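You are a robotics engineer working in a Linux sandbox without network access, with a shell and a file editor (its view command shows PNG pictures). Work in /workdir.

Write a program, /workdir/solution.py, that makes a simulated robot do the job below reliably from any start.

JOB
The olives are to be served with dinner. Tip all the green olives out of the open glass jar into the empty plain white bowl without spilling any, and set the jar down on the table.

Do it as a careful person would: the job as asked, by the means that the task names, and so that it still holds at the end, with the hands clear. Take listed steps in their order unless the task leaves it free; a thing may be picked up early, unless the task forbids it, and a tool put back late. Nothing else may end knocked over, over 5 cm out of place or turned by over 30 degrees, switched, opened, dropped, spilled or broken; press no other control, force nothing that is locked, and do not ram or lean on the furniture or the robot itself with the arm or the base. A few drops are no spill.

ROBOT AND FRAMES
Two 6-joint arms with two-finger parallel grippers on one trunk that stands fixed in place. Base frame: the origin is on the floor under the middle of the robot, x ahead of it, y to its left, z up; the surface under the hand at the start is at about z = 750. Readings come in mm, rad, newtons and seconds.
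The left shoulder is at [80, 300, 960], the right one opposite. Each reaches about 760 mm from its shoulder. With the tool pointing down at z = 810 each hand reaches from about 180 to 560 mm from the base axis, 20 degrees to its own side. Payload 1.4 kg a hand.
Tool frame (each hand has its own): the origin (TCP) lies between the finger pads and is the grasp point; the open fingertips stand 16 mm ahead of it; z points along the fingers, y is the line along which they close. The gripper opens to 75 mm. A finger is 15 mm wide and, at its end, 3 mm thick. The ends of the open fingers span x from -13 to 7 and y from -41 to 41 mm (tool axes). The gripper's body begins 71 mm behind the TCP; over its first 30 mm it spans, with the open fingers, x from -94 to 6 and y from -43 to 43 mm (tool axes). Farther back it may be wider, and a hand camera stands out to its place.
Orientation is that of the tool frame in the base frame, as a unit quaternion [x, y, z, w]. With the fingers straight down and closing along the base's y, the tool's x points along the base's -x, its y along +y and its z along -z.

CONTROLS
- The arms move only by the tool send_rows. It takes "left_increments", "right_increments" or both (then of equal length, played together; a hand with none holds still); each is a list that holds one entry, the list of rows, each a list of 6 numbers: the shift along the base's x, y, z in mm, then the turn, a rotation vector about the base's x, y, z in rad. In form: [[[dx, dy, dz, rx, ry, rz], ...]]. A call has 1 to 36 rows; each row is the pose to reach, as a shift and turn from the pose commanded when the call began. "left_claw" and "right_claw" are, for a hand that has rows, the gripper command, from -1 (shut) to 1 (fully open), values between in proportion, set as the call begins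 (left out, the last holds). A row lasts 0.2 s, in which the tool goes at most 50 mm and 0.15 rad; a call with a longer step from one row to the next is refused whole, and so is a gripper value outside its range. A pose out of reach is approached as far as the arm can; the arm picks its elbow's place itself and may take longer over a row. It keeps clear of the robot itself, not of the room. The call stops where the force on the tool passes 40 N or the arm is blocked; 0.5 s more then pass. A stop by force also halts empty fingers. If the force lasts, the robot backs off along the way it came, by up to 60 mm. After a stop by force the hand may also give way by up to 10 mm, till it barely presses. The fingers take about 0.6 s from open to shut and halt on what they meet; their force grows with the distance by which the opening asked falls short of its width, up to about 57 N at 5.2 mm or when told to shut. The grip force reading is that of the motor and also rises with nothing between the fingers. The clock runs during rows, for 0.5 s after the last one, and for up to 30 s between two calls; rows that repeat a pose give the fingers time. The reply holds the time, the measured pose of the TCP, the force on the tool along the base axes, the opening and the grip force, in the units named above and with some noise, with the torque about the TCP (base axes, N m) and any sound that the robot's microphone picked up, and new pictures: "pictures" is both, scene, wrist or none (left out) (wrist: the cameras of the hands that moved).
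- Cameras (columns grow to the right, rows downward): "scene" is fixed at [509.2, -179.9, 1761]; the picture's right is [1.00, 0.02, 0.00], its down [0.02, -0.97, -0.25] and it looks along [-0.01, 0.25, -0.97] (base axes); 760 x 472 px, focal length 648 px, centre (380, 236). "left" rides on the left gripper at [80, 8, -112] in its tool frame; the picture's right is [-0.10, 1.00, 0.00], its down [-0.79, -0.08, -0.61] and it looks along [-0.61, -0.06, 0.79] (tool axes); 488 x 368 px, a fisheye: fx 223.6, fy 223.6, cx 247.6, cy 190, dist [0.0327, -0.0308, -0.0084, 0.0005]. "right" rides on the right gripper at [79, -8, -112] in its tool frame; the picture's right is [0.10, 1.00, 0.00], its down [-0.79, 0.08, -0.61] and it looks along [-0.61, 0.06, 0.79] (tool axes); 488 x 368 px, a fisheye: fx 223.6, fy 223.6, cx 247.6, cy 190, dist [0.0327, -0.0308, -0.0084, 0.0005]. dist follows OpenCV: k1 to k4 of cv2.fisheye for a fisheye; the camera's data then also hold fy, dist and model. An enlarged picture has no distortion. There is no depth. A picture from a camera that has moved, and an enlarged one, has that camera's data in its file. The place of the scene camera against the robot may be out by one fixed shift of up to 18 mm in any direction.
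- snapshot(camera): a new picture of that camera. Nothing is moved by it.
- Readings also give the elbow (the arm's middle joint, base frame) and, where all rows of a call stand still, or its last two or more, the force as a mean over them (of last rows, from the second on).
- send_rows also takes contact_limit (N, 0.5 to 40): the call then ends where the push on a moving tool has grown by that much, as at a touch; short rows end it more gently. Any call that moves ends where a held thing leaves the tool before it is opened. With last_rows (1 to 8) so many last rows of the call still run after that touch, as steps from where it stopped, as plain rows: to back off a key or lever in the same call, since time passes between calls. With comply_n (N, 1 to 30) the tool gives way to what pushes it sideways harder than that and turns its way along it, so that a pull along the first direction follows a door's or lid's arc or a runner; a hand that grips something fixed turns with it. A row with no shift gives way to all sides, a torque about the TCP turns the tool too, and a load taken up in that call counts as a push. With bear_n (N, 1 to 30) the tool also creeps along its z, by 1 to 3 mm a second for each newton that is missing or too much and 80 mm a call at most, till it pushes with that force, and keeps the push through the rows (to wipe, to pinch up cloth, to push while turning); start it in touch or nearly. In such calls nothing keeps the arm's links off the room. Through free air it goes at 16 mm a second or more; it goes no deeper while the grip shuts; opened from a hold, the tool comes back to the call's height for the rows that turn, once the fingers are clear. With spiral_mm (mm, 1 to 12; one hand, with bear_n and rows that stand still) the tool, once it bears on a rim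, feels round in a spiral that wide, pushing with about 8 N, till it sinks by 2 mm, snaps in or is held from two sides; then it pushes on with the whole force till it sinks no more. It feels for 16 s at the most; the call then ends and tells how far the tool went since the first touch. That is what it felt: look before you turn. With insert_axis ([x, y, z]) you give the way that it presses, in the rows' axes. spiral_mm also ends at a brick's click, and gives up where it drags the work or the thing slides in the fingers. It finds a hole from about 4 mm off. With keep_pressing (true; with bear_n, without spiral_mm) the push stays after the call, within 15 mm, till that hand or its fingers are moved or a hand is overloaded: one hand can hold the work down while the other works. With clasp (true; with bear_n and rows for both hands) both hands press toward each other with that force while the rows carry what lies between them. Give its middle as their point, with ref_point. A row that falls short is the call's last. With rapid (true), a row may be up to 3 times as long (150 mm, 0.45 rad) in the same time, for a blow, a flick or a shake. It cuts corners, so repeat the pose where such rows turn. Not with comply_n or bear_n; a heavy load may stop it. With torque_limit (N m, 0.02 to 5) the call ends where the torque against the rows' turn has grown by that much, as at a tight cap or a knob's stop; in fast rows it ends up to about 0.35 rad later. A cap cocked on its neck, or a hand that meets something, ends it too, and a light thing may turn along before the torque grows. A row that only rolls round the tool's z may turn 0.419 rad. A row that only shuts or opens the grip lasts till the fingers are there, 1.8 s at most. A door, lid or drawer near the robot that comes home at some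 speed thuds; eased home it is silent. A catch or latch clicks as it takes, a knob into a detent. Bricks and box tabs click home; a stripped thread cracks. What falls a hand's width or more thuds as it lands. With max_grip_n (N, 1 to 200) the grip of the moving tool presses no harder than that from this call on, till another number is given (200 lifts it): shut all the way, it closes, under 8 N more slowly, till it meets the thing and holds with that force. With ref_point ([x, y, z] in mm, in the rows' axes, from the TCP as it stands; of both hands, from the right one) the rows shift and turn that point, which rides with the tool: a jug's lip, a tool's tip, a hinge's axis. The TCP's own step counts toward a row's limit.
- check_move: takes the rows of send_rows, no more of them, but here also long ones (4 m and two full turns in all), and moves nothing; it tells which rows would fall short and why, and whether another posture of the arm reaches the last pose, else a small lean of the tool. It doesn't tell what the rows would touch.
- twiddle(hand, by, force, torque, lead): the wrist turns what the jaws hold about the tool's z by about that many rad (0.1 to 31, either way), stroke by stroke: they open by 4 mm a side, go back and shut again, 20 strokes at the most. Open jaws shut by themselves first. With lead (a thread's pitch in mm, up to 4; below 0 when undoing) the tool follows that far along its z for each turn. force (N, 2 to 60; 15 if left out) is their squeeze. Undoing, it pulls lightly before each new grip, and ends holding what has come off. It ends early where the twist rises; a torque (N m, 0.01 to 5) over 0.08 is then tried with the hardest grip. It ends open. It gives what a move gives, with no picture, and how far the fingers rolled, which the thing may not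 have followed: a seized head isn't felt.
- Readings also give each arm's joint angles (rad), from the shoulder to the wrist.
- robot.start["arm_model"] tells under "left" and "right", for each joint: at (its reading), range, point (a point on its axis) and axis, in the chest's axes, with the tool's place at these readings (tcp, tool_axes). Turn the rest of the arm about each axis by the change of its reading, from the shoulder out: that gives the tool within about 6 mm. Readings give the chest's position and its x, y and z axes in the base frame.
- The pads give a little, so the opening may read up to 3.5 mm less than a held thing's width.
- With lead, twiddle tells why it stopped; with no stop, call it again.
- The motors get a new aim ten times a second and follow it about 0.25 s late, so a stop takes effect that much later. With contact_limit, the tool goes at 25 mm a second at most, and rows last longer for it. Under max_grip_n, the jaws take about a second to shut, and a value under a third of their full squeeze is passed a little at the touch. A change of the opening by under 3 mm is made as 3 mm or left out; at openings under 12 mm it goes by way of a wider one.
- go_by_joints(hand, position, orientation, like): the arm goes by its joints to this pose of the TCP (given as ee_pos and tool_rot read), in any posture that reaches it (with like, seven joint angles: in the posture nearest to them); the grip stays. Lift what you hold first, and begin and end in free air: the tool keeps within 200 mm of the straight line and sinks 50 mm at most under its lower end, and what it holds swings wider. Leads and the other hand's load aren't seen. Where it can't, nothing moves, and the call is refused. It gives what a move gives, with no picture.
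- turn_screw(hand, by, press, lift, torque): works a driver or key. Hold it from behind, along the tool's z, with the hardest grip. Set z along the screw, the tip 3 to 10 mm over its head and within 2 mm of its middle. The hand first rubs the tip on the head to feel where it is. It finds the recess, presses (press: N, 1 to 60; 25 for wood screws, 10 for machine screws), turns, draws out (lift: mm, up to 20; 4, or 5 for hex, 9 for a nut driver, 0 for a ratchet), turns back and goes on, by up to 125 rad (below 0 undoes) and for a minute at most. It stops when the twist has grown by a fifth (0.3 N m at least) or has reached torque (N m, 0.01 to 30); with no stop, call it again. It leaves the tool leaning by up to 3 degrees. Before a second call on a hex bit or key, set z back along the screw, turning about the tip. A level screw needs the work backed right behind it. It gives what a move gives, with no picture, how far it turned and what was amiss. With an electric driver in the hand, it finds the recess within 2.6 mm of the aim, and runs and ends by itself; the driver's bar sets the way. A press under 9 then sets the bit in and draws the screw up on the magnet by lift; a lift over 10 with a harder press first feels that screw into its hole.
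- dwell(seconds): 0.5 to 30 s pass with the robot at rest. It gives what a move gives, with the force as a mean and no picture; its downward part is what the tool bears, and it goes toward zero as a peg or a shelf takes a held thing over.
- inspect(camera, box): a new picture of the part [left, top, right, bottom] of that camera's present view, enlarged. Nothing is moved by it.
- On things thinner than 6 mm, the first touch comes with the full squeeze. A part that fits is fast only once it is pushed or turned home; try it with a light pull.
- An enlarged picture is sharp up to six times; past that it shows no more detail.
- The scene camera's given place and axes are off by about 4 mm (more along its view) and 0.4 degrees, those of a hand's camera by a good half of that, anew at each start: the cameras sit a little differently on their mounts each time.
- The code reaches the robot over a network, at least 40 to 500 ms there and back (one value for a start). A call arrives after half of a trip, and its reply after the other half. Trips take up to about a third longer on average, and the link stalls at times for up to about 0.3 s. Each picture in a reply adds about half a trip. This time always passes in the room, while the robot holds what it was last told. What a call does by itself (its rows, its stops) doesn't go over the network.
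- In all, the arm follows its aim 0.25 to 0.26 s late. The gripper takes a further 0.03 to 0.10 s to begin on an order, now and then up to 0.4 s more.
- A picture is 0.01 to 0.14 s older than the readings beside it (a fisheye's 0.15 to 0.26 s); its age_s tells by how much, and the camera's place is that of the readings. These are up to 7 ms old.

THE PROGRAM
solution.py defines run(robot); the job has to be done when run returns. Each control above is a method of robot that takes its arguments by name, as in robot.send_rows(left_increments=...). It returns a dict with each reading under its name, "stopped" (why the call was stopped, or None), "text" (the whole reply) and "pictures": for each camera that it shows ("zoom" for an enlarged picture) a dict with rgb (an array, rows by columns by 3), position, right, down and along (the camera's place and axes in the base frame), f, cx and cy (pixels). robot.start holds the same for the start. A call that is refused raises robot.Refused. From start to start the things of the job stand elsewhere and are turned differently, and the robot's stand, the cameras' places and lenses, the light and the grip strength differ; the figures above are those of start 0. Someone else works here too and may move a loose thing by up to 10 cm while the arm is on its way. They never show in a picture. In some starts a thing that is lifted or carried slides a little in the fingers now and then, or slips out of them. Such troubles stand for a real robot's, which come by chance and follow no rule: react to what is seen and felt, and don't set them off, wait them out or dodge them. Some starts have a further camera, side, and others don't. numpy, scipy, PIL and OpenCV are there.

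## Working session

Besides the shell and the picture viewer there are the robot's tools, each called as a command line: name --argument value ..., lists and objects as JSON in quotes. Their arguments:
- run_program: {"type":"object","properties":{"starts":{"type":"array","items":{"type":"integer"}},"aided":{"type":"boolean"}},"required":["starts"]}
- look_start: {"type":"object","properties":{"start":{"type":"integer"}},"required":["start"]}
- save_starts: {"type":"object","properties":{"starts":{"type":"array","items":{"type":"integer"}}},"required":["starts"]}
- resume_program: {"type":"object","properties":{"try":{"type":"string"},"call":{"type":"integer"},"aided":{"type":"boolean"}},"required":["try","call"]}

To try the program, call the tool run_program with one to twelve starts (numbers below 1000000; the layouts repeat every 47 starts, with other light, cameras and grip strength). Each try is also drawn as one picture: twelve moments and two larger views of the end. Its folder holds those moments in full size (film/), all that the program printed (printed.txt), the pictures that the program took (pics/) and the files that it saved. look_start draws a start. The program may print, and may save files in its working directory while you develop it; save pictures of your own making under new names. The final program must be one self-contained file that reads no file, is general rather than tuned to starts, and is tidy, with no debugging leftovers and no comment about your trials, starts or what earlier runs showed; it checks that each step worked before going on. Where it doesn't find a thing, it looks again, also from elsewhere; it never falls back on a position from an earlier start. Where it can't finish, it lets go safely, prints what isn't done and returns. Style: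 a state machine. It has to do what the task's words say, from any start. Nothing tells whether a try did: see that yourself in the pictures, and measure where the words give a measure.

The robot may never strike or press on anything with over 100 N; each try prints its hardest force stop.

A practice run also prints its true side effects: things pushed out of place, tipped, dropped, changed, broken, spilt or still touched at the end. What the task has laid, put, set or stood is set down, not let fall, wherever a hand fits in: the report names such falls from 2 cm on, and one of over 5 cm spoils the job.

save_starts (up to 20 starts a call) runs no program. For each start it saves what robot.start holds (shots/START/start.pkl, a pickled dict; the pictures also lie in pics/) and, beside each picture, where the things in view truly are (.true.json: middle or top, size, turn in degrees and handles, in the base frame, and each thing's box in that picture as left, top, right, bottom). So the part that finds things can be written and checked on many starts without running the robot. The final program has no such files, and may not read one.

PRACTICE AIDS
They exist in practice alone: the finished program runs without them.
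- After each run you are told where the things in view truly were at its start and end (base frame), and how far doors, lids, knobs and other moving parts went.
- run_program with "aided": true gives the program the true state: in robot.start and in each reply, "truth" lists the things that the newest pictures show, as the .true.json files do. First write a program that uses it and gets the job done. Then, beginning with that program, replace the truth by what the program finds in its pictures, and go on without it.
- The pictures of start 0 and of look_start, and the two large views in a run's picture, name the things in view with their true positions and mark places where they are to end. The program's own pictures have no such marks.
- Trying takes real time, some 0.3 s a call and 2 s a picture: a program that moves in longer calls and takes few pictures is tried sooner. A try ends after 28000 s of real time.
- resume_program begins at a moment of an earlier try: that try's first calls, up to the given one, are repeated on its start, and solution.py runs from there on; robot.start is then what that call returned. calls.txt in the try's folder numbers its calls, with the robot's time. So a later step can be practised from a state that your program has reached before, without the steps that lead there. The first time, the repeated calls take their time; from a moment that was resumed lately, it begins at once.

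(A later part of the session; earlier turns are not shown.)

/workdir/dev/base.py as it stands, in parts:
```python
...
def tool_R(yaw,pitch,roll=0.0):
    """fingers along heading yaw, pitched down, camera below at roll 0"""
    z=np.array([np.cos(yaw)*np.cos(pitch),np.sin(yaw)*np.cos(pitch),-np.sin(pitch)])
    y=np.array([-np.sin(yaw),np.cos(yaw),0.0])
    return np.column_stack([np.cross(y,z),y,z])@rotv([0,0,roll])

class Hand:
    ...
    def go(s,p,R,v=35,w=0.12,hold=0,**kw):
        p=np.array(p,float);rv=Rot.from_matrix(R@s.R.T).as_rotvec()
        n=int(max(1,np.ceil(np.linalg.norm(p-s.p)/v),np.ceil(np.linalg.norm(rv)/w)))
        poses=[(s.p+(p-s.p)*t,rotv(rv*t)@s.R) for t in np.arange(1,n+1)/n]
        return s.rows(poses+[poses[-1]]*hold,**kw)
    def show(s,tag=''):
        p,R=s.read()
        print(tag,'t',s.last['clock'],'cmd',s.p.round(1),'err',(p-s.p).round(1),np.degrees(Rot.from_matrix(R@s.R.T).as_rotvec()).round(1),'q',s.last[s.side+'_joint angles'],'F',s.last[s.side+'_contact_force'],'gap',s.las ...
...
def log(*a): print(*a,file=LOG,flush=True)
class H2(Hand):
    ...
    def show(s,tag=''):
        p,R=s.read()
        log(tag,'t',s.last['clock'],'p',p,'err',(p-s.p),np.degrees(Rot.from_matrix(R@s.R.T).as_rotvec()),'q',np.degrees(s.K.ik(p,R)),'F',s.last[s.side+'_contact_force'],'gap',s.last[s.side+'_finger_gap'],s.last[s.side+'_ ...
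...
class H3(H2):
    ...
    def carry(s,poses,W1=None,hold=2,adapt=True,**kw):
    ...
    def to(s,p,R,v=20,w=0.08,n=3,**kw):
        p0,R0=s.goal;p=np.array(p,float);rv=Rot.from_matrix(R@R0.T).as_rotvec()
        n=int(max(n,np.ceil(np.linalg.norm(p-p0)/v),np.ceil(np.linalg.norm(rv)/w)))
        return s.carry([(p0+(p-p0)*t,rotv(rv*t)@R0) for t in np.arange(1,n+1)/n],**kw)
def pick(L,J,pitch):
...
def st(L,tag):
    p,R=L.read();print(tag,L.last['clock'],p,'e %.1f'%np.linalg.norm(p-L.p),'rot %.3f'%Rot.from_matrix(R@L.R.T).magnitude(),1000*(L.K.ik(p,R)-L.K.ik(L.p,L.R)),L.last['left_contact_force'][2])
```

```bash
cd /workdir && ls . dev runs && wc -l dev/*.py solution.py && cat dev/kin.py dev/servo.py
```

```text
.:
dev
pics
runs
shots
solution.py
start0
view

dev:
a.py
b.py
base.py
c.py
common.py
d.py
e.py
f.py
g.py
kin.py
servo.py
sh.py
vis.py

runs:
004_start0
005_start0
006_start0
007_start0
007_start1
007_start2
008_start0
009_start0
010_start0
011_start0
012_start0
013_start0
014_start0
015_start0
016_start0
   13 dev/a.py
    9 dev/b.py
  346 dev/base.py
   14 dev/c.py
   38 dev/common.py
   26 dev/d.py
   18 dev/e.py
   16 dev/f.py
   10 dev/g.py
   75 dev/kin.py
   90 dev/servo.py
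   10 dev/sh.py
  179 dev/vis.py
  362 solution.py
 1206 total
import numpy as np
from scipy.spatial.transform import Rotation as Rot

def rotv(v): return Rot.from_rotvec(v).as_matrix()
def unit(v):
    v=np.asarray(v,float); return v/np.linalg.norm(v)
def tool_R(yaw,pitch,roll=0.0):
    """fingers along heading yaw, pitched down, camera below at roll 0"""
    z=np.array([np.cos(yaw)*np.cos(pitch),np.sin(yaw)*np.cos(pitch),-np.sin(pitch)])
    y=np.array([-np.sin(yaw),np.cos(yaw),0.0])
    return np.column_stack([np.cross(y,z),y,z])@rotv([0,0,roll])

class Hand:
    def __init__(s,robot,side):
        s.r=robot;s.side=side;s.last=robot.start
        s.p,s.R=s.read()
    def read(s):
        return np.array(s.last[s.side+'_ee_pos'],float),Rot.from_quat(s.last[s.side+'_tool_rot']).as_matrix()
    def rows(s,poses,claw=None,**kw):
        for k in range(0,len(poses),36):
            part=poses[k:k+36]
            rows=[[*map(float,p-s.p),*map(float,Rot.from_matrix(R@s.R.T).as_rotvec())] for p,R in part]
            a={s.side+'_increments':[rows]}
            if claw is not None:a[s.side+'_claw']=claw
            kk=dict(kw)
            if k+36<len(poses): kk.pop('pictures',None)
            s.last=s.r.send_rows(**a,**kk)
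            s.p,s.R=part[-1]
            if s.last['stopped']: print('STOP',s.last['stopped']);break
        return s.last
    def go(s,p,R,v=35,w=0.12,hold=0,**kw):
        p=np.array(p,float);rv=Rot.from_matrix(R@s.R.T).as_rotvec()
        n=int(max(1,np.ceil(np.linalg.norm(p-s.p)/v),np.ceil(np.linalg.norm(rv)/w)))
        poses=[(s.p+(p-s.p)*t,rotv(rv*t)@s.R) for t in np.arange(1,n+1)/n]
        return s.rows(poses+[poses[-1]]*hold,**kw)
    def show(s,tag=''):
        p,R=s.read()
        print(tag,'t',s.last['clock'],'cmd',s.p.round(1),'err',(p-s.p).round(1),np.degrees(Rot.from_matrix(R@s.R.T).as_rotvec()).round(1),'q',s.last[s.side+'_joint angles'],'F',s.last[s.side+'_contact_force'],'gap',s.last[s.side+'_finger_gap'],s.last[s.side+'_gripper_force'])
    def settle(s,p,R,n=4,tol=1.2):
        for k in range(n):
            q,Q=s.read();e=p-q
            print('  settle',e.round(1))
            if np.abs(e).max()<tol:break
            s.go(s.p+e*0.9,s.R,hold=1)
def jar(r):
    for t in r.get('truth',[]):
        if t['name'].startswith('jar'): return t['centre'],t['tilt'],t['foot_top_z']

UP=np.array([0,0,1.0])
class Kin:
    """joints: base yaw, shoulder, elbow, wrist pitch, wrist yaw, roll"""
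    def __init__(s,side):
        s.sg=1 if side=='left' else -1
        s.base=np.array([60,300*s.sg,960.2])
        s.lo=np.array([-2.5,-1.536,0.035,-1.536,-1.536,-2.059]);s.hi=np.array([2.5,2.059,3.054,1.536,1.536,2.059])
    def canon(s,q): return np.array([-s.sg*q[0],q[1],q[3],q[4],s.sg*(q[5]-np.pi/2),-s.sg*q[6]])
    def fk(s,q):
        R=rotv([0,0,q[0]]);p=s.base+R@[20,0,0]
        R=R@rotv([0,q[1],0]);p=p+R@[0,0,264]
        R=R@rotv([0,q[2]-np.pi/2,0]);p=p+R@[245,0,60]
        R=R@rotv([0,q[3],0]);p=p+R@[74,0,0]
        R=R@rotv([0,0,q[4]])@rotv([q[5],0,0]);p=p+R@[166.3,0,-44]
        return p,R@np.array([[0,0,1],[0,1,0],[-1,0,0.]])
    def ik(s,p,R):
        W=p-166.3*R[:,2]-44*R[:,0]-s.base
        yaw=np.arctan2(W[1],W[0])
        M=rotv([0,0,-yaw])@np.column_stack([R[:,2],R[:,1],-R[:,0]])
        b=np.arctan2(-M[2,0],M[0,0]);w=np.arcsin(np.clip(M[1,0],-1,1));ro=np.arctan2(-M[1,2],M[1,1])
        r=np.hypot(W[0],W[1])-20-74*np.cos(b);z=W[2]+74*np.sin(b)
        f=np.hypot(245,60);d=np.hypot(r,z)
        c=(d*d-264**2-f*f)/(2*264*f)
        if abs(c)>1:return np.full(6,np.nan)
        bend=np.arccos(c)
        q2=np.arctan2(r,z)-np.arctan2(f*np.sin(bend),264+f*np.cos(bend));q3=bend+np.arctan2(60,245)
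        return np.array([yaw,q2,q3,b-q2-q3+np.pi/2,w,ro])
np.set_printoptions(suppress=True,precision=1,linewidth=170)
PLAY=np.array([4.5,12,8,9,7,7])/1000
LOG=open('log.txt','w')
def log(*a): print(*a,file=LOG,flush=True)
class H2(Hand):
    def __init__(s,robot,side):
        super().__init__(robot,side);s.K=Kin(side);s.shift=None
    def show(s,tag=''):
        p,R=s.read()
        log(tag,'t',s.last['clock'],'p',p,'err',(p-s.p),np.degrees(Rot.from_matrix(R@s.R.T).as_rotvec()),'q',np.degrees(s.K.ik(p,R)),'F',s.last[s.side+'_contact_force'],'gap',s.last[s.side+'_finger_gap'],s.last[s.side+'_gripper_force'],jar(s.last))
    def exact(s,p,R,n=3,tol=1.5,v=10):
        goal=s.K.ik(p,R)
        for k in range(n):
            q=s.K.ik(*s.read());e=goal-q
            if k and np.abs(p-s.read()[0]).max()<tol:break
            lead=s.K.ik(s.p,s.R)-q
            w=np.clip(np.abs(e)/0.003,0,1)
            push=np.sign(e)*np.clip(np.sign(e)*lead,PLAY,2*PLAY if k else PLAY)
            s.go(*s.K.fk(goal+w*push+(1-w)*np.clip(lead,-2*PLAY,2*PLAY)),v=v,hold=2)
            log('   exact',s.read()[0]-p)
    def zoom(s,box=(125,5,370,250)):
        s.last2=s.r.inspect(camera=s.side,box=list(box));v=View(s.last2['pictures']['zoom'])
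        p,R=s.read()
        if s.shift is None:
            q,s.shift=fit_fingers(v,p,R);log('fingers',q,s.shift)
        v.place=v.place-R@s.shift
        return v
    def see(s,m,a,**kw):
        v=s.zoom();p,R=s.read()
        q,m,a=fit_jar(v,m,a,**kw)
        E=p+R@[7,0,0]-m
        log('jar q %.2f'%q,m,np.degrees(a[:2]),'edge h %.1f'%(133+E@a),'axis in tool',(a*(E@a)-E)@R,'lean',np.degrees(a@R)[1:],'cam h %.1f read %.1f'%((v.place-m)@a+133,v.place[2]-750),jar(s.last2))
        return m,a
def grip_pose(m,a,yaw,pitch,h,depth):
    R=turn_between(UP,a)@tool_R(yaw,pitch)
    return m+(h-133)*a-R@[7,0,-depth],R
def grasp(L,J,yaw,pitch,h=113,depth=8):
    m=np.array([J[0],J[1],895.]);a=UP
    L.go(L.p+[0,0,80],L.R)
    L.go(*grip_pose(m,a,yaw,pitch-0.05,200,-90))
    L.go(*grip_pose(m,a,yaw,pitch-0.05,125,-70),hold=2)
    m,a=L.see(m,a)
    L.exact(*grip_pose(m,a,yaw,pitch,146,-40),n=1)
    L.exact(*grip_pose(m,a,yaw,pitch,146,depth),n=1)
    m,a=L.see(m,a,reach=0.1,spread=0.06)
    L.exact(*grip_pose(m,a,yaw,pitch,140,depth),n=3)
    L.exact(*grip_pose(m,a,yaw,pitch,h+2,depth),n=2,v=5)
    m,a=L.see(m,a,reach=0.08,spread=0.04)
    L.exact(*grip_pose(m,a,yaw,pitch,h,depth),n=2,v=5)
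    L.go(L.p,L.R,claw=-1,hold=4);L.show('shut')
    return L.see(m,a,reach=0.08,spread=0.04)
STIFF=np.array([80,80,80,12.5,10,10.])*1000
DATA=open('data.txt','w')
class H3(H2):
    W=0.0;com=np.zeros(3);way=np.zeros(6)
    def levers(s,q,pt):
        def z(q):
            p,R=s.K.fk(q);return (p+R@pt)[2]
        return np.array([(z(q+1e-4*e)-z(q))/1e-4 for e in np.eye(6)])
    def carry(s,poses,W1=None,hold=2,adapt=True,**kw):
        rows=[];q0=s.K.ik(*s.goal);W0=s.Wc;W1=s.W if W1 is None else W1
        for k,(p,R) in enumerate(poses):
            q=s.K.ik(p,R);s.way=np.clip(s.way+(q-q0)/0.006,-1,1);q0=q
            W=W0+(W1-W0)*(k+1)/len(poses)
            rows.append(s.K.fk(q+W*s.levers(q,s.com)/STIFF+PLAY*s.way))
        lv=s.levers(q,s.com);s.way=-0.5*np.tanh(lv/30)
        rows+=[rows[-1]]+[s.K.fk(q+W*lv/STIFF+PLAY*s.way)]*max(hold,1)
        r=s.rows(rows,**kw);s.goal=poses[-1];s.Wc=s.W=W1
        pr,Rr=s.read();qr=s.K.ik(pr,Rr)
        if adapt: s.W=W1+(p[2]-pr[2])/(s.levers(q,np.zeros(3))@(s.levers(q,s.com)/STIFF))
        log('carry t',r['clock'],'W %.2f'%s.W,'p',pr,'err',pr-p,'q',np.degrees(qr),'dq',np.degrees(qr-q),'F',r.get(s.side+'_mean force'),'gap',r[s.side+'_finger_gap'],jar(r),r.get('sound'))
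        print(*(s.K.ik(s.p,s.R)-qr),*s.levers(qr,s.com),*s.way,s.W,file=DATA,flush=True)
        return r
    def to(s,p,R,v=20,w=0.08,n=3,**kw):
        p0,R0=s.goal;p=np.array(p,float);rv=Rot.from_matrix(R@R0.T).as_rotvec()
        n=int(max(n,np.ceil(np.linalg.norm(p-p0)/v),np.ceil(np.linalg.norm(rv)/w)))
        return s.carry([(p0+(p-p0)*t,rotv(rv*t)@R0) for t in np.arange(1,n+1)/n],**kw)
def pick(L,J,pitch):
    for k in range(4):
        yaw=np.arctan2(J[1]-L.K.base[1],J[0]-60)
        m,a=grasp(L,J,yaw,pitch,depth=5)
        p,R=L.read();L.mt=(m-p)@R;L.at=a@R;L.com=L.mt-75*L.at
        L.goal=p,R;L.W=6;L.Wc=0
        for h in (15,20,40,90):
            r=L.to(p+[0,0,h],R,v=10,n=6,hold=0)
            if r['stopped']:break
        if not r['stopped']:return True
        L.p,L.R=L.read();L.go(L.p,L.R,claw=1,hold=3);L.go(L.p+[0,0,60],L.R)
        L.last=L.r.go_by_joints(hand=L.side,position=list(L.p),orientation=list(Rot.from_matrix(L.R).as_quat()))
        J=jar(L.r.snapshot(camera='scene'))[0]
```

```bash
cd /workdir && cat dev/vis.py dev/common.py dev/sh.py; diff dev/base.py solution.py; cat runs/016_start0/log.txt | tail -40; cat runs/016_start0/calls.txt | tail -20
```

```text
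import cv2
from scipy.optimize import minimize

JAR_HEIGHT = 133.0
JAR_RADIUS = 42.0
JAR_PROFILE = np.array([(0, 38), (5, 42), (95, 42), (99, 41), (112, 33), (114, 32.5), (116, 34), (118.5, 31.5),
                        (124, 31.5), (126.5, 33), (129, 31.7), (133, 31.3)], float)

class View:
    def __init__(self, picture):
        self.rgb = np.ascontiguousarray(picture["rgb"], dtype=np.uint8)
        self.place = np.array(picture["position"], float)
        self.axes = np.array([picture["right"], picture["down"], picture["along"]], float)
        self.focal = np.array([picture["f"], picture.get("fy", picture["f"])], float)
        self.centre = np.array([picture["cx"], picture["cy"]], float) - 0.5
        self.model, self.dist = picture.get("model"), picture.get("dist")
        self.gradients = {}

    def project(self, points):
        local = (np.asarray(points, float) - self.place) @ self.axes.T
        across, depth, k = local[..., :2], local[..., 2:], self.dist
        off = np.linalg.norm(across, axis=-1, keepdims=True) + 1e-9
        if self.model == "fisheye":
            angle = np.arctan2(off, depth)
            a2 = np.minimum(angle, 1.35) ** 2
            scale = angle * (1 + a2 * (k[0] + a2 * (k[1] + a2 * (k[2] + a2 * k[3])))) / off
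        else:
            scale = 1 / np.maximum(depth, 1.0)
            if self.model == "radial":
                r2 = np.minimum((off * scale) ** 2, 1.5)
                scale = scale * (1 + r2 * (k[0] + r2 * k[1]))
        return self.centre + self.focal * across * scale

    def shows(self, pixels, margin=2):
        size = np.array(self.rgb.shape[1::-1])
        return np.all((pixels >= margin) & (pixels <= size - 1 - margin), axis=-1)

    def gradient(self, blur):
        if blur not in self.gradients:
            image = np.log(cv2.GaussianBlur(self.rgb.astype(np.float32), (0, 0), blur) + 25)
            self.gradients[blur] = [cv2.Sobel(image, cv2.CV_32F, *order) * blur / 8 for order in ((1, 0), (0, 1))]
        return self.gradients[blur]

    def outline(self, points, normals):
        pixels = self.project(points)
        return pixels, unit(self.project(points + 0.1 * normals) - pixels)

def unit(v):
    v = np.asarray(v, float)
    return v / (np.linalg.norm(v, axis=-1, keepdims=True) + 1e-12)

def sample(image, pixels):
    flat = np.clip(pixels.reshape(-1, 2), -1e4, 1e4).astype(np.float32)
    count = len(flat)
    width = min(count, 4096)
    grid = np.pad(flat, ((0, -count % width), (0, 0))).reshape(-1, width, 2)
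    values = cv2.remap(image, grid, None, cv2.INTER_LINEAR)
    return values.reshape((-1,) + image.shape[2:])[:count].reshape(pixels.shape[:-1] + image.shape[2:])

def edge_strength(gx, gy, nx, ny, knee=0.04):
    across = np.sqrt(np.mean((gx * nx + gy * ny) ** 2, axis=-1))
    along = np.sqrt(np.mean((gy * nx - gx * ny) ** 2, axis=-1))
    step = np.maximum(across - 1.5 * along, 0)
    return step / (across + knee)

def edges_at(view, points, tangents, blur):
    pixels = view.project(points)
    t = unit(view.project(points + 0.1 * tangents) - pixels)
    gx, gy = (sample(g, pixels) for g in view.gradient(blur))
    return edge_strength(gx, gy, -t[..., 1:], t[..., :1])

def jar_outline(mouth, axis, eye):
    """points, tangents and weights"""
    foot = mouth - JAR_HEIGHT * axis
    level = (eye - foot) @ axis
    toward = eye - foot - level * axis
    distance = np.linalg.norm(toward)
    toward = toward / distance
    side = np.cross(axis, toward)
    def place(h, r, a):
        h, r, a = (v[:, None] for v in np.broadcast_arrays(h, r, a))
        return foot + h * axis + r * (np.cos(a) * toward + np.sin(a) * side)
    curves = []
    for (h0, r0), (h1, r1), count, weight in (((10, 41.6), (94, 41.6), 28, 1.0), ((100, 40.3), (111, 33.6), 6, 1.5),
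                                              ((119, 31.9), (131, 32.2), 5, 1.0),
                                              ((60, 45.5), (94, 45.5), 8, -0.7), ((118, 37.5), (131, 36.5), 4, -1.0)):
        h, r = np.linspace(h0, h1, count), np.linspace(r0, r1, count)
        slope = (r0 - r1) / (h1 - h0)
        angle = np.arccos(np.clip((r + slope * (h - level)) / distance, -0.95, 0.95))
        curves += [(place(h, r, sign * angle), weight) for sign in (1, -1)]
    near = np.linspace(-1.2, 1.2, 20)
    top = near if level < JAR_HEIGHT else near + np.pi
    curves += [(place(132.5, 31.3, top), 1.0), (place(137.0, 32.5, top), -1.0), (place(115.5, 34.0, near), 0.7),
               (place(2.0, 40.5, near), 0.4)]
    return (np.vstack([c for c, _ in curves]), np.vstack([unit(np.gradient(c, axis=0)) for c, _ in curves]),
            np.concatenate([np.full(len(c), w) for c, w in curves]))

def sweep(view, outlines, reach, blur=2.0, stride=2):
    """for each outline the best shift in the picture"""
    key = ("maps", blur, stride)
    if key not in view.gradients:
        gx, gy = (g[::stride, ::stride] for g in view.gradient(blur))
        view.gradients[key] = [edge_strength(gx, gy, -np.sin(a), np.cos(a)).astype(np.float32) for a in np.arange(16) * np.pi / 16]
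    n = int(reach / stride)
    maps = [np.pad(m, 2 * n + 1) for m in view.gradients[key]]
    h, w = view.gradients[key][0].shape
    found = []
    for points, tangents, weights in outlines:
        pixels = view.project(points)
        t = view.project(points + 0.1 * tangents) - pixels
        bins = np.round(np.arctan2(t[:, 1], t[:, 0]) * 16 / np.pi).astype(int) % 16
        total = np.zeros((2 * n + 1, 2 * n + 1), np.float32)
        for (u, v), b, weight in zip(np.round(pixels / stride).astype(int), bins, weights):
            if -n <= u < w + n and -n <= v < h + n:
                total += weight * maps[b][v + n + 1:v + 3 * n + 2, u + n + 1:u + 3 * n + 2]
        v, u = np.unravel_index(np.argmax(total), total.shape)
        found.append((total[v, u], stride * np.array([u - n, v - n], float)))
    return found

def climb(score, size, step=1.0):
    simplex = np.vstack([np.zeros(size), step * np.eye(size)])
    best = minimize(lambda x: -score(x), simplex[0], method="Nelder-Mead",
                    options={"initial_simplex": simplex, "xatol": 0.05, "fatol": 1e-4, "maxfev": 80 * size})
    return best.x, -best.fun

def turn_between(a, b):
    a, b = unit(a), unit(b)
    cross = np.cross(a, b)
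    return rotv(unit(cross) * np.arctan2(np.linalg.norm(cross), a @ b))

def fit_jar(view, mouth, axis, reach=0.16, spread=0.12):
    eye = view.place
    def ray(pixel):
        return np.append((pixel - view.centre) / view.focal, 1) @ view.axes
    flat = mouth - eye - axis * ((mouth - eye) @ axis)
    guesses = []
    for scale in np.arange(-spread, spread + 1e-6, 0.02):
        for roll in np.arange(-0.105, 0.11, 0.035):
            for nod in (-0.07, 0, 0.07):
                m = mouth + scale * flat
                R = rotv(unit(m - eye) * roll) @ rotv(unit(np.cross(axis, flat)) * nod)
                guesses.append((m, R @ axis))
    found = sweep(view, [jar_outline(m, a, eye) for m, a in guesses], reach * view.focal[0])
    results = []
    for k in np.argsort([-f[0] for f in found])[:4]:
        m, a = guesses[k]
        middle = m - 45 * a
        R = turn_between(middle - eye, ray(view.project(middle) + found[k][1]))
        m, a = eye + R @ (m - eye), R @ a
        for blur in (2.5, 1.3):
            look = unit(m - eye); side = unit(np.cross(a, look)); frame = np.array([2.5 * look, side, np.cross(look, side)])
            def pose(x):
                return m + x[:3] @ frame, unit(a + 0.012 * x[3] * side + 0.03 * x[4] * np.cross(side, a))
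            def score(x):
                points, tangents, weights = jar_outline(*pose(x), eye)
                return edges_at(view, points, tangents, blur) @ weights / weights[weights > 0].sum()
            x, quality = climb(score, 5, blur / 2)
            m, a = pose(x)
        results.append((quality, m, a))
    return max(results, key=lambda r: r[0])

FINGER_EDGES = (((2, 37.4, 16), (-4, 37.4, 16)), ((-7, 37.5, 14), (-16, 37.5, 5)),
                ((6.5, 40.6, 12), (6.5, 43.4, -5)), ((5.7, 38.6, 16), (5.7, 40.2, 16)))

def finger_outline():
    curves = [np.linspace(a, b, 6) * [1, s, 1] for a, b in FINGER_EDGES for s in (1, -1)]
    return np.vstack(curves), np.vstack([unit(np.gradient(c, axis=0)) for c in curves])

def fit_fingers(view, p, R):
    """shift (tool axes) by which the fingers appear displaced"""
    points, tangents = finger_outline()
    points, tangents = points @ R.T + p, tangents @ R.T
    look = unit(points.mean(0) - view.place)
    frame = np.array([2.5 * look, R[:, 1], np.cross(look, R[:, 1])])
    grid = np.stack(np.meshgrid(np.arange(-2, 2.1, 1), *[np.arange(-6, 6.1, 0.5)] * 2), -1).reshape(-1, 3) @ frame
    s = edges_at(view, points + grid[:, None], tangents, 1.5).mean(1)
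    shift = grid[np.argmax(s)]
    x, q = climb(lambda x: edges_at(view, points + shift + x @ frame, tangents, 1.5).mean(), 3, 0.4)
    return q, (shift + x @ frame) @ R
import pickle,json,glob,os,numpy as np,cv2
def load(s):
    return pickle.load(open(f'/workdir/shots/{s}/start.pkl','rb'))
def truth(s):
    T={}
    for f in sorted(glob.glob(f'/workdir/shots/{s}/pics/*.true.json')):
        for t in json.load(open(f))['things']:
            T.setdefault(t['name'],t)
    return T
def starts(): return sorted(int(x) for x in os.listdir('/workdir/shots'))
def sheet(ims,cols,path,w=None):
    if w: ims=[cv2.resize(i,(w,int(i.shape[0]*w/i.shape[1])),interpolation=cv2.INTER_AREA) for i in ims]
    H=max(i.shape[0] for i in ims);W=max(i.shape[1] for i in ims)
    rows=(len(ims)+cols-1)//cols
    S=np.zeros((rows*H,cols*W,3),np.uint8)
    for k,i in enumerate(ims):
        S[k//cols*H:k//cols*H+i.shape[0],k%cols*W:k%cols*W+i.shape[1]]=i
    cv2.imwrite(path,S[:,:,::-1])
def pic(path):
    c=json.load(open(path+'.json'))
    c={k:(np.array(v) if isinstance(v,list) else v) for k,v in c.items()}
    c['rgb']=cv2.imread(path+'.png')[:,:,::-1].copy();return c
def project(c,P):
    d=(np.asarray(P,float)-c['position'])@np.array([c['right'],c['down'],c['along']]).T
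    x,y,z=d[...,0],d[...,1],d[...,2]
    if c.get('model')=='fisheye':
        r=np.hypot(x,y)+1e-9;t=np.arctan2(r,z);k=c['dist'];t2=np.minimum(t,1.35)**2
        s=t*(1+t2*(k[0]+t2*(k[1]+t2*(k[2]+t2*k[3]))))/r
    else:
        s=1/np.maximum(z,1e-3)
        if c.get('model')=='radial':
            k=c['dist'];r2=np.minimum((x*x+y*y)*s*s,1.5);s=s*(1+r2*(k[0]+r2*(k[1]+r2*k[4])))
    return np.stack([c['cx']+c['f']*x*s,c['cy']+c.get('fy',c['f'])*y*s],-1)
def circle(c,r,z,n=72):
    a=np.linspace(0,2*np.pi,n,endpoint=False);return np.stack([c[0]+r*np.cos(a),c[1]+r*np.sin(a),np.full(n,z)],1)
def dots(im,uv,s=1,col=(255,0,255)):
    for u in np.reshape(uv,(-1,2)):
        if np.all(np.abs(u)<1e4): cv2.circle(im,(int(round(u[0]*s)),int(round(u[1]*s))),1,col,-1)
import sys,cv2,os
sys.path.insert(0,'/workdir/dev')
from common import *
out,cols,w=sys.argv[1],int(sys.argv[2]),int(sys.argv[3])
ims=[]
for f in sys.argv[4:]:
    i=cv2.imread(f)[:,:,::-1].copy()
    if w: i=cv2.resize(i,(w,int(i.shape[0]*w/i.shape[1])),interpolation=cv2.INTER_AREA if w<i.shape[1] else cv2.INTER_CUBIC)
    cv2.putText(i,f.replace('runs/','').replace('/pics/',' ')[:-4],(4,14),0,0.45,(255,0,255),1);ims.append(i)
sheet(ims,cols,'/workdir/view/'+out+'.png')
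346a347,362
> def run(robot):
>     T={t['name']:t for t in robot.start['truth']}
>     J=np.array(T['jar of green olives']['centre']);B=np.array(T['cereal bowl']['centre'])
>     L=H3(robot,'left');Rr=H2(robot,'right')
>     if not pick(L,J,0.62):return
>     st(L,'up')
>     Rr.go(Rr.p+[0,0,50],Rr.R)
>     Rr.go([500,-230,900],tool_R(0.9,0.45));Rr.show()
>     yaw=np.arctan2(B[1]-300,B[0]-60);d=np.array([np.cos(yaw),np.sin(yaw),0]);e=np.cross([0,0,1],d)
>     P=np.array([B[0],B[1],0])+e*30-d*10
>     r=L.to(P+[0,0,980],tool_R(yaw,0.55),pictures='scene');st(L,'over')
>     for a,z,pt in ((20,985,.55),(40,985,.55),(50,980,.55),(60,970,.5),(70,960,.4),(80,950,.3),(90,945,.15),(100,940,0),(110,940,-.05),(118,940,-.05),(118,950,-.2),(118,960,-.35)):
>         if r['stopped']:break
>         r=L.to(P+[0,0,z],tool_R(yaw,pt,np.radians(a)),w=0.04,hold=8,pictures='wrist');st(L,a)
>         robot.inspect(camera='right',box=[150,20,350,220])
>     log(r['text'])
   exact [ 0.2 -0.5  0.9]
   exact [-0.9  0.1 -0.5]
jar q 0.43 [684.9 198.6 894.3] [-2.4 -0.6] edge h 112.8 axis in tool [ 1.1  1.1 -1.6] lean [  0.  -32.1] cam h 116.1 read 122.5 ([684.0, 201.0, 816.0], 0, [750.0, 883.0])
   exact [-2.3  0.7 -1.5]
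   exact [-0.2 -0.6 -0.1]
shut t 24.6 p [696.4 195.7 881.8] err [ 2.2 -1.8 10.8] [-0.6 -1.6 -0.2] q [-9.6 51.2 70.6  0.6  1.  -0.1] F [-2.6, 0.7, 2.0] gap 63.6 57.0 ([684.0, 202.0, 817.0], 0, [750.0, 883.0])
jar q 0.42 [687.8 197.8 893.3] [-0.5 -0.9] edge h 115.5 axis in tool [ 2.7  1.1 -4.2] lean [ -0.5 -31. ] cam h 115.6 read 125.2 ([684.0, 202.0, 817.0], 0, [750.0, 883.0])
carry t 28.3 W 6.70 p [695.7 195.7 890.2] err [-0.7  0.  -6.6] q [-9.6 50.6 69.3  3.   1.  -0. ] dq [-0.   0.6  0.1 -0.2  0.   0.1] F None gap 63.6 ([681.0, 203.0, 822.0], 1, [754.0, 889.0]) None
carry t 30.5 W 6.95 p [696.5 196.4 899.4] err [ 0.1  0.7 -2.4] q [-9.5 49.9 68.7  3.9  1.   0.1] dq [ 0.1  0.2  0.1 -0.2 -0.   0.2] F None gap 63.6 ([682.0, 202.0, 830.0], 1, [763.0, 898.0]) None
carry t 32.8 W 6.56 p [699.5 195.4 925.5] err [ 3.1 -0.3  3.7] q [-9.5 48.7 65.5  7.4  1.   0.1] dq [ 0.   0.1 -0.5 -0.4 -0.   0.2] F None gap 63.6 ([687.0, 202.0, 856.0], 0, [790.0, 923.0]) None
carry t 35.0 W 6.52 p [695.7 196.3 972.2] err [-0.7  0.6  0.4] q [-9.5 46.6 58.2 17.3  1.1 -0. ] dq [ 0.  -0.5  1.  -0.8  0.1  0.1] F None gap 63.6 ([682.0, 203.0, 902.0], 1, [835.0, 970.0]) None
 t 39.2 p [ 501.6 -229.   903.9] err [1.6 1.  3.9] [-0.2 -0.1 -0.1] q [ -4.9  17.8 121.6  -8.3  48.4 -33.4] F [2.6, -2.0, 0.7] gap 74.9 0.1 ([682.0, 203.0, 902.0], 1, [835.0, 970.0])
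carry t 43.1 W 5.66 p [610.8 -35.1 988.3] err [0.3 0.4 8.3] q [-30.7  45.7  57.1  18.1  -2.8   2. ] dq [ 0.  -0.6 -0.3  0.2 -0.   0.3] F None gap 63.6 ([601.0, -22.0, 917.0], 0, [850.0, 984.0]) None
carry t 47.3 W 5.98 p [608.4 -34.3 981.9] err [-2.1  1.2 -3.1] q [-32.4  45.6  58.1  18.7  -1.4  20.8] dq [-0.  -0.   0.2  0.7  0.  -0. ] F [-3.95, 2.79, -6.54] gap 63.2 ([610.0, -5.0, 913.0], 16, [834.0, 992.0]) None
carry t 51.7 W 6.58 p [609.8 -34.8 978.8] err [-0.7  0.7 -6.2] q [-33.9  44.7  61.9  15.5   0.1  40. ] dq [-0.1  0.3  0.4 -0.1  0.3 -0.1] F [5.94, -3.83, -3.7] gap 63.2 ([625.0, 5.0, 916.0], 32, [832.0, 1000.0]) None
carry t 55.8 W 10.36 p [594.9 -28.7 940.1] err [-15.6   6.8 -39.9] q [-34.4  45.3  65.9  17.6  -0.7  48.1] dq [ 0.1  1.5  1.   4.7 -1.1 -1.7] F [1.69, -1.03, -4.9] gap 63.2 ([611.0, 16.0, 884.0], 37, [805.0, 964.0]) None
clock: 55.8
left_ee_pos: [594.9, -28.7, 940.1]
left_tool_rot: [0.596, 0.676, 0.046, 0.43]
left_contact_force: [0.5, -0.4, -4.9]
left_mean force: [1.69, -1.03, -4.9]
left_moment: [-0.3, -0.08, -0.01]
left_finger_gap: 63.2
left_gripper_force: 55.0
left_joint angles: [0.6, 0.789, 0.0, 1.15, 0.307, 1.559, -0.84]
left_elbow: [230.9, 182.9, 1146.1]
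right_ee_pos: [501.1, -229.5, 903.1]
right_tool_rot: [-0.368, 0.764, 0.23, 0.478]
right_contact_force: [-0.1, 0.5, -0.5]
right_mean force: [0.07, -0.24, 1.24]
right_moment: [-0.01, -0.06, 0.04]
right_finger_gap: 74.9
right_gripper_force: 0.0
right_joint angles: [-0.087, 0.311, 0.0, 2.122, -0.14, 0.724, -0.585]
right_elbow: [159.9, -309.0, 1211.0]
left joints allow a turn about the tool's z of: [1.047, -2.967]
chest position: [0.2, 0.0, 960.2]
chest axes: [[1.0, 0.0, -0.0002], [0.0, 1.0, 0.0], [0.0002, 0.0, 1.0]]
stops so far: 1
stopped in row 14 (left hand): the arm was blocked; the commanded pose is now the measured one
10 15.8 s send_rows
11 18.7 s send_rows
12 18.8 s inspect
13 21.1 s send_rows
14 22.3 s send_rows
15 24.6 s send_rows
16 24.7 s inspect
17 28.3 s send_rows
18 30.5 s send_rows
19 32.8 s send_rows
20 35.0 s send_rows
21 36.0 s send_rows
22 39.2 s send_rows
23 43.1 s send_rows
24 47.3 s send_rows
25 47.5 s inspect
26 51.7 s send_rows
27 51.9 s inspect
28 55.8 s send_rows
29 56.0 s inspect
```

```bash
cd /workdir && python3 -c "
import numpy as np
np.set_printoptions(suppress=True,precision=1,linewidth=170)
d=np.loadtxt('runs/016_start0/data.txt');d[:,:6]*=1000;print(d)"; tail -5 dev/base.py
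cp dev/base.py solution.py; cat >> solution.py <<'E'
def run(robot):
    T={t['name']:t for t in robot.start['truth']}
    J=np.array(T['jar of green olives']['centre']);B=np.array(T['cereal bowl']['centre'])
    log(T['jar of green olives'],T['cereal bowl'])
    L=H3(robot,'left');Rr=H2(robot,'right')
    if not pick(L,J,0.55):return
    st(L,'up')
    Rr.go(Rr.p+[0,0,50],Rr.R)
    Rr.go([500,-230,900],tool_R(0.9,0.45));Rr.show()
    yaw=np.arctan2(B[1]-300,B[0]-60);d=np.array([np.cos(yaw),np.sin(yaw),0]);e=np.cross([0,0,1],d)
    P=np.array([B[0],B[1],0])+e*30-d*5
    r=L.to(P+[0,0,950],tool_R(yaw,0.5),pictures='scene');st(L,'over')
    A=[0,60,90,105,112];PT=[.5,.3,.05,-.1,-.2];t=[0,8,16,24,32]
    L.W=L.Wc=6.2
    poses=[(P+[0,0,950],tool_R(yaw,np.interp(k,t,PT),np.radians(np.interp(k,t,A)))) for k in range(1,33)]
    r=L.carry(poses,W1=4.5,hold=2,pictures='both');st(L,'poured')
    robot.inspect(camera='right',box=[150,20,350,220])
    for a,z,pt in ((112,950,-.2),(115,950,-.3),(115,960,-.4),(115,970,-.5)):
        if r['stopped']:break
        r=L.to(P+[0,0,z],tool_R(yaw,pt,np.radians(a)),w=0.04,hold=8,pictures='wrist');st(L,a)
        x=robot.inspect(camera='right',box=[150,20,350,220])
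        log([t for t in x['truth'] if t['name'] in('cereal bowl','jar of green olives')])
    log(r['text'])
E
```

```text
[[   0.5  -50.1  -29.4  -74.5    0.5   -0.7   -0.  -615.2 -411.2 -168.8    2.8    2.3   -0.     0.5    0.5    0.5   -0.    -0.     6.7]
 [  -0.9  -49.4  -32.2  -83.8    1.5   -1.9    0.  -616.4 -414.3 -170.5    2.7    2.4   -0.     0.5    0.5    0.5   -0.    -0.     7. ]
 [  -0.3  -50.2  -23.2  -82.9    2.1   -1.9    0.  -620.5 -422.3 -174.2    2.6    2.4   -0.     0.5    0.5    0.5   -0.    -0.     6.6]
 [  -0.2  -35.6  -48.8  -70.9   -0.4   -0.4    0.  -616.  -424.3 -172.1    2.8    2.4   -0.     0.5    0.5    0.5   -0.    -0.     6.5]
 [  -0.6  -33.6  -25.7  -89.8   -0.8   -5.1    0.  -618.2 -429.4 -177.2   -2.2    1.9   -0.     0.5    0.5    0.5    0.    -0.     5.7]
 [   0.2  -37.2  -29.8  -88.2    7.5   15.     0.  -616.6 -428.  -175.8   17.8   30.7   -0.     0.5    0.5    0.5   -0.3   -0.4    6. ]
 [   1.   -46.1  -35.9  -84.1   12.5   31.9    0.  -622.7 -436.9 -185.    35.9   56.7   -0.     0.5    0.5    0.5   -0.4   -0.5    6.6]
 [  -1.3  -72.   -50.8 -178.8   43.2   70.6    0.  -605.  -417.4 -167.3   46.7   59.6   -0.     0.5    0.5    0.5   -0.4   -0.5   10.4]]
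        L.p,L.R=L.read();L.go(L.p,L.R,claw=1,hold=3);L.go(L.p+[0,0,60],L.R)
        L.last=L.r.go_by_joints(hand=L.side,position=list(L.p),orientation=list(Rot.from_matrix(L.R).as_quat()))
        J=jar(L.r.snapshot(camera='scene'))[0]
def st(L,tag):
    p,R=L.read();print(tag,L.last['clock'],p,'e %.1f'%np.linalg.norm(p-L.p),'rot %.3f'%Rot.from_matrix(R@L.R.T).magnitude(),1000*(L.K.ik(p,R)-L.K.ik(L.p,L.R)),L.last['left_contact_force'][2])
```

run_program --starts '[0]' --aided true

```text
start 0: the program crashed; ended at 41 s after 22 calls; force stops 0; side effects: pickle jar is still touched; picture: runs/017_start0/film.png
truly, at the start (base frame, mm): jar of green olives middle [684.0, 201.0, 816.0], turned -161.0 degrees; cereal bowl middle [602.0, -66.0, 784.0], turned -52.0 degrees; lid middle [550.0, 250.0, 757.0], turned -90.0 degrees; dinner fork middle [705.0, -383.0, 772.0], turned 19.0 degrees; piece of stuffing middle [763.0, -320.0, 769.0], turned -51.0 degrees; piece of stuffing middle [784.0, -327.0, 768.0], turned -90.0 degrees
truly, at the end (base frame, mm): jar of green olives middle [605.0, -25.0, 890.0], turned 175.0 degrees; cereal bowl middle [602.0, -66.0, 784.0], turned -52.0 degrees; dinner fork middle [705.0, -383.0, 772.0], turned 19.0 degrees; piece of stuffing middle [763.0, -320.0, 769.0], turned -51.0 degrees; pint glass middle [907.0, -52.0, 829.0], turned -90.0 degrees; piece of stuffing middle [784.0, -327.0, 768.0], turned -90.0 degrees; lid middle [550.0, 250.0, 757.0], turned -90.0 degrees; place mat middle [831.0, -326.0, 752.0], turned -90.0 degrees; stuffed squash middle [853.0, -289.0, 783.0]; dinner plate middle [840.0, -334.0, 765.0], turned -90.0 degrees; tongs middle [932.0, 173.0, 765.0], turned -90.0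 degrees; tongs arm middle [984.0, 97.0, 767.0], turned to -0.0 degrees (shut 0.0, open 44.0)
truly, parts that move: burger sauce bottle flip lid turns from 0 (shut) to 150 (open) degrees: -0 at the start, -0 to -0 on the way, -0 at the end; tongs arm turns from 0 (shut) to 44 (open) degrees: -0 at the start, -0 to -0 on the way, -0 at the end
up 32.7 [697.5 196.6 972.4] e 63.0 rot 0.168 [ 0.7 44.  32.1 91.6 -2.7  0.9] -5.7
over 40.7 [615.  -39.5 960.5] e 52.8 rot 0.149 [-1.3 32.  24.7 92.5  1.4  1.5] -6.1
Traceback (most recent call last):
  File "solution.py", line 362, in run
    r=L.carry(poses,W1=4.5,hold=2,pictures='both');st(L,'poured')
  File "solution.py", line 322, in carry
    r=s.rows(rows,**kw);s.goal=poses[-1];s.Wc=s.W=W1
  File "solution.py", line 27, in rows
    s.last=s.r.send_rows(**a,**kk)
           ~~~~~~~~~~~~~^^^^^^^^^^
Refused: row 1 steps farther than a row can; nothing moved
```

```bash
cd /workdir && cat >> dev/base.py <<'E'
def dump(L,Rr):
    open('state.txt','w').write(repr({k:{a:np.asarray(getattr(h,a)).tolist() for a in ('p','R','mt','at','com','W','Wc','way','shift') if getattr(h,a,None) is not None}|({'gp':h.goal[0].tolist(),'gR':h.goal[1].tolist()} if hasattr(h,'goal') else {}) for k,h in (('L',L),('R',Rr))}))
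def undump(h,d):
    for k,v in d.items(): setattr(h,k,np.array(v) if isinstance(v,list) else v)
    if 'gp' in d:h.goal=h.gp,h.gR
E
cp dev/base.py solution.py; cat >> solution.py <<'E'
def run(robot):
    T={t['name']:t for t in robot.start['truth']}
    J=np.array(T['jar of green olives']['centre']);B=np.array(T['cereal bowl']['centre'])
    log(T['jar of green olives'],T['cereal bowl'])
    L=H3(robot,'left');Rr=H2(robot,'right')
    if not pick(L,J,0.55):return
    st(L,'up')
    Rr.go(Rr.p+[0,0,50],Rr.R)
    Rr.go([500,-230,900],tool_R(0.9,0.45));Rr.show()
    yaw=np.arctan2(B[1]-300,B[0]-60);d=np.array([np.cos(yaw),np.sin(yaw),0]);e=np.cross([0,0,1],d)
    P=np.array([B[0],B[1],0])+e*30-d*5
    r=L.to(P+[0,0,950],tool_R(yaw,0.5),pictures='scene');st(L,'over');dump(L,Rr)
    A=[0,60,90,105,112];PT=[.5,.3,.05,-.1,-.2];t=[0,10,17,24,32]
    L.W=L.Wc=6.2
    poses=[(P+[0,0,950],tool_R(yaw,np.interp(k,t,PT),np.radians(np.interp(k,t,A)))) for k in range(1,33)]
    r=L.carry(poses,W1=4.5,hold=2,pictures='both');st(L,'poured')
    robot.inspect(camera='right',box=[150,20,350,220])
    for a,z,pt in ((112,950,-.2),(115,950,-.3),(115,960,-.4),(115,970,-.5)):
        if r['stopped']:break
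        r=L.to(P+[0,0,z],tool_R(yaw,pt,np.radians(a)),w=0.04,hold=8,pictures='wrist');st(L,a)
        x=robot.inspect(camera='right',box=[150,20,350,220])
        log([t for t in x['truth'] if t['name'] in('cereal bowl','jar of green olives')])
    log(r['text'])
E
```

```text
(no output)
```

run_program --starts '[0]' --aided true

```text
start 0: the program ran to its end; ended at 48 s after 23 calls; force stops 0; side effects: pickle jar tipped; spilled 9 ml or g; spilled 9 ml, and the words allow no drop; cereal bowl was pushed out of place; pickle jar is still touched; cereal bowl is still touched; picture: runs/018_start0/film.png
truly, at the start (base frame, mm): jar of green olives middle [684.0, 201.0, 816.0], turned -161.0 degrees; cereal bowl middle [602.0, -66.0, 784.0], turned -52.0 degrees; lid middle [550.0, 250.0, 757.0], turned -90.0 degrees; dinner fork middle [705.0, -383.0, 772.0], turned 19.0 degrees; piece of stuffing middle [763.0, -320.0, 769.0], turned -51.0 degrees; piece of stuffing middle [784.0, -327.0, 768.0], turned -90.0 degrees
truly, at the end (base frame, mm): jar of green olives middle [671.0, -12.0, 897.0], turned 105.0 degrees; cereal bowl middle [613.0, -19.0, 791.0], turned -90.0 degrees; pint glass middle [907.0, -52.0, 829.0], turned -90.0 degrees; dinner fork middle [705.0, -383.0, 772.0], turned 19.0 degrees; piece of stuffing middle [763.0, -320.0, 769.0], turned -51.0 degrees; piece of stuffing middle [784.0, -327.0, 768.0], turned -90.0 degrees; lid middle [550.0, 250.0, 757.0], turned -90.0 degrees; stuffed squash middle [853.0, -289.0, 783.0]; place mat middle [831.0, -326.0, 752.0], turned -90.0 degrees; dinner plate middle [840.0, -334.0, 765.0], turned -90.0 degrees; tongs middle [932.0, 173.0, 765.0], turned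 -90.0 degrees; tongs arm middle [984.0, 97.0, 767.0], turned to -0.0 degrees (shut 0.0, open 44.0); chip middle [1049.0, -47.0, 777.0], turned -93.0 degrees; chip middle [1046.0, -131.0, 771.0], turned -87.0 degrees; chip middle [1061.0, -29.0, 779.0], turned -93.0 degrees; chip middle [1057.0, -103.0, 765.0], turned -8.0 degrees
truly, parts that move: burger sauce bottle flip lid turns from 0 (shut) to 150 (open) degrees: -0 at the start, -0 to -0 on the way, -0 at the end; tongs arm turns from 0 (shut) to 44 (open) degrees: -0 at the start, -0 to -0 on the way, -0 at the end
up 31.7 [694.9 195.2 971.6] e 63.7 rot 0.167 [ 3.2 43.7 36.9 86.6 -4.   0.7] -5.7
over 39.6 [615.  -39.4 962.2] e 52.9 rot 0.149 [-1.2 28.8 29.9 90.1  0.8  4.8] -5.0
STOP stopped in row 35 (left hand): the arm was blocked; the commanded pose is now the measured one
poured 47.8 [614.3 -47.1 901.2] e 96.7 rot 0.329 [ -10.3   36.4   35.7  233.2   -4.4 -123.1] 0.2
```

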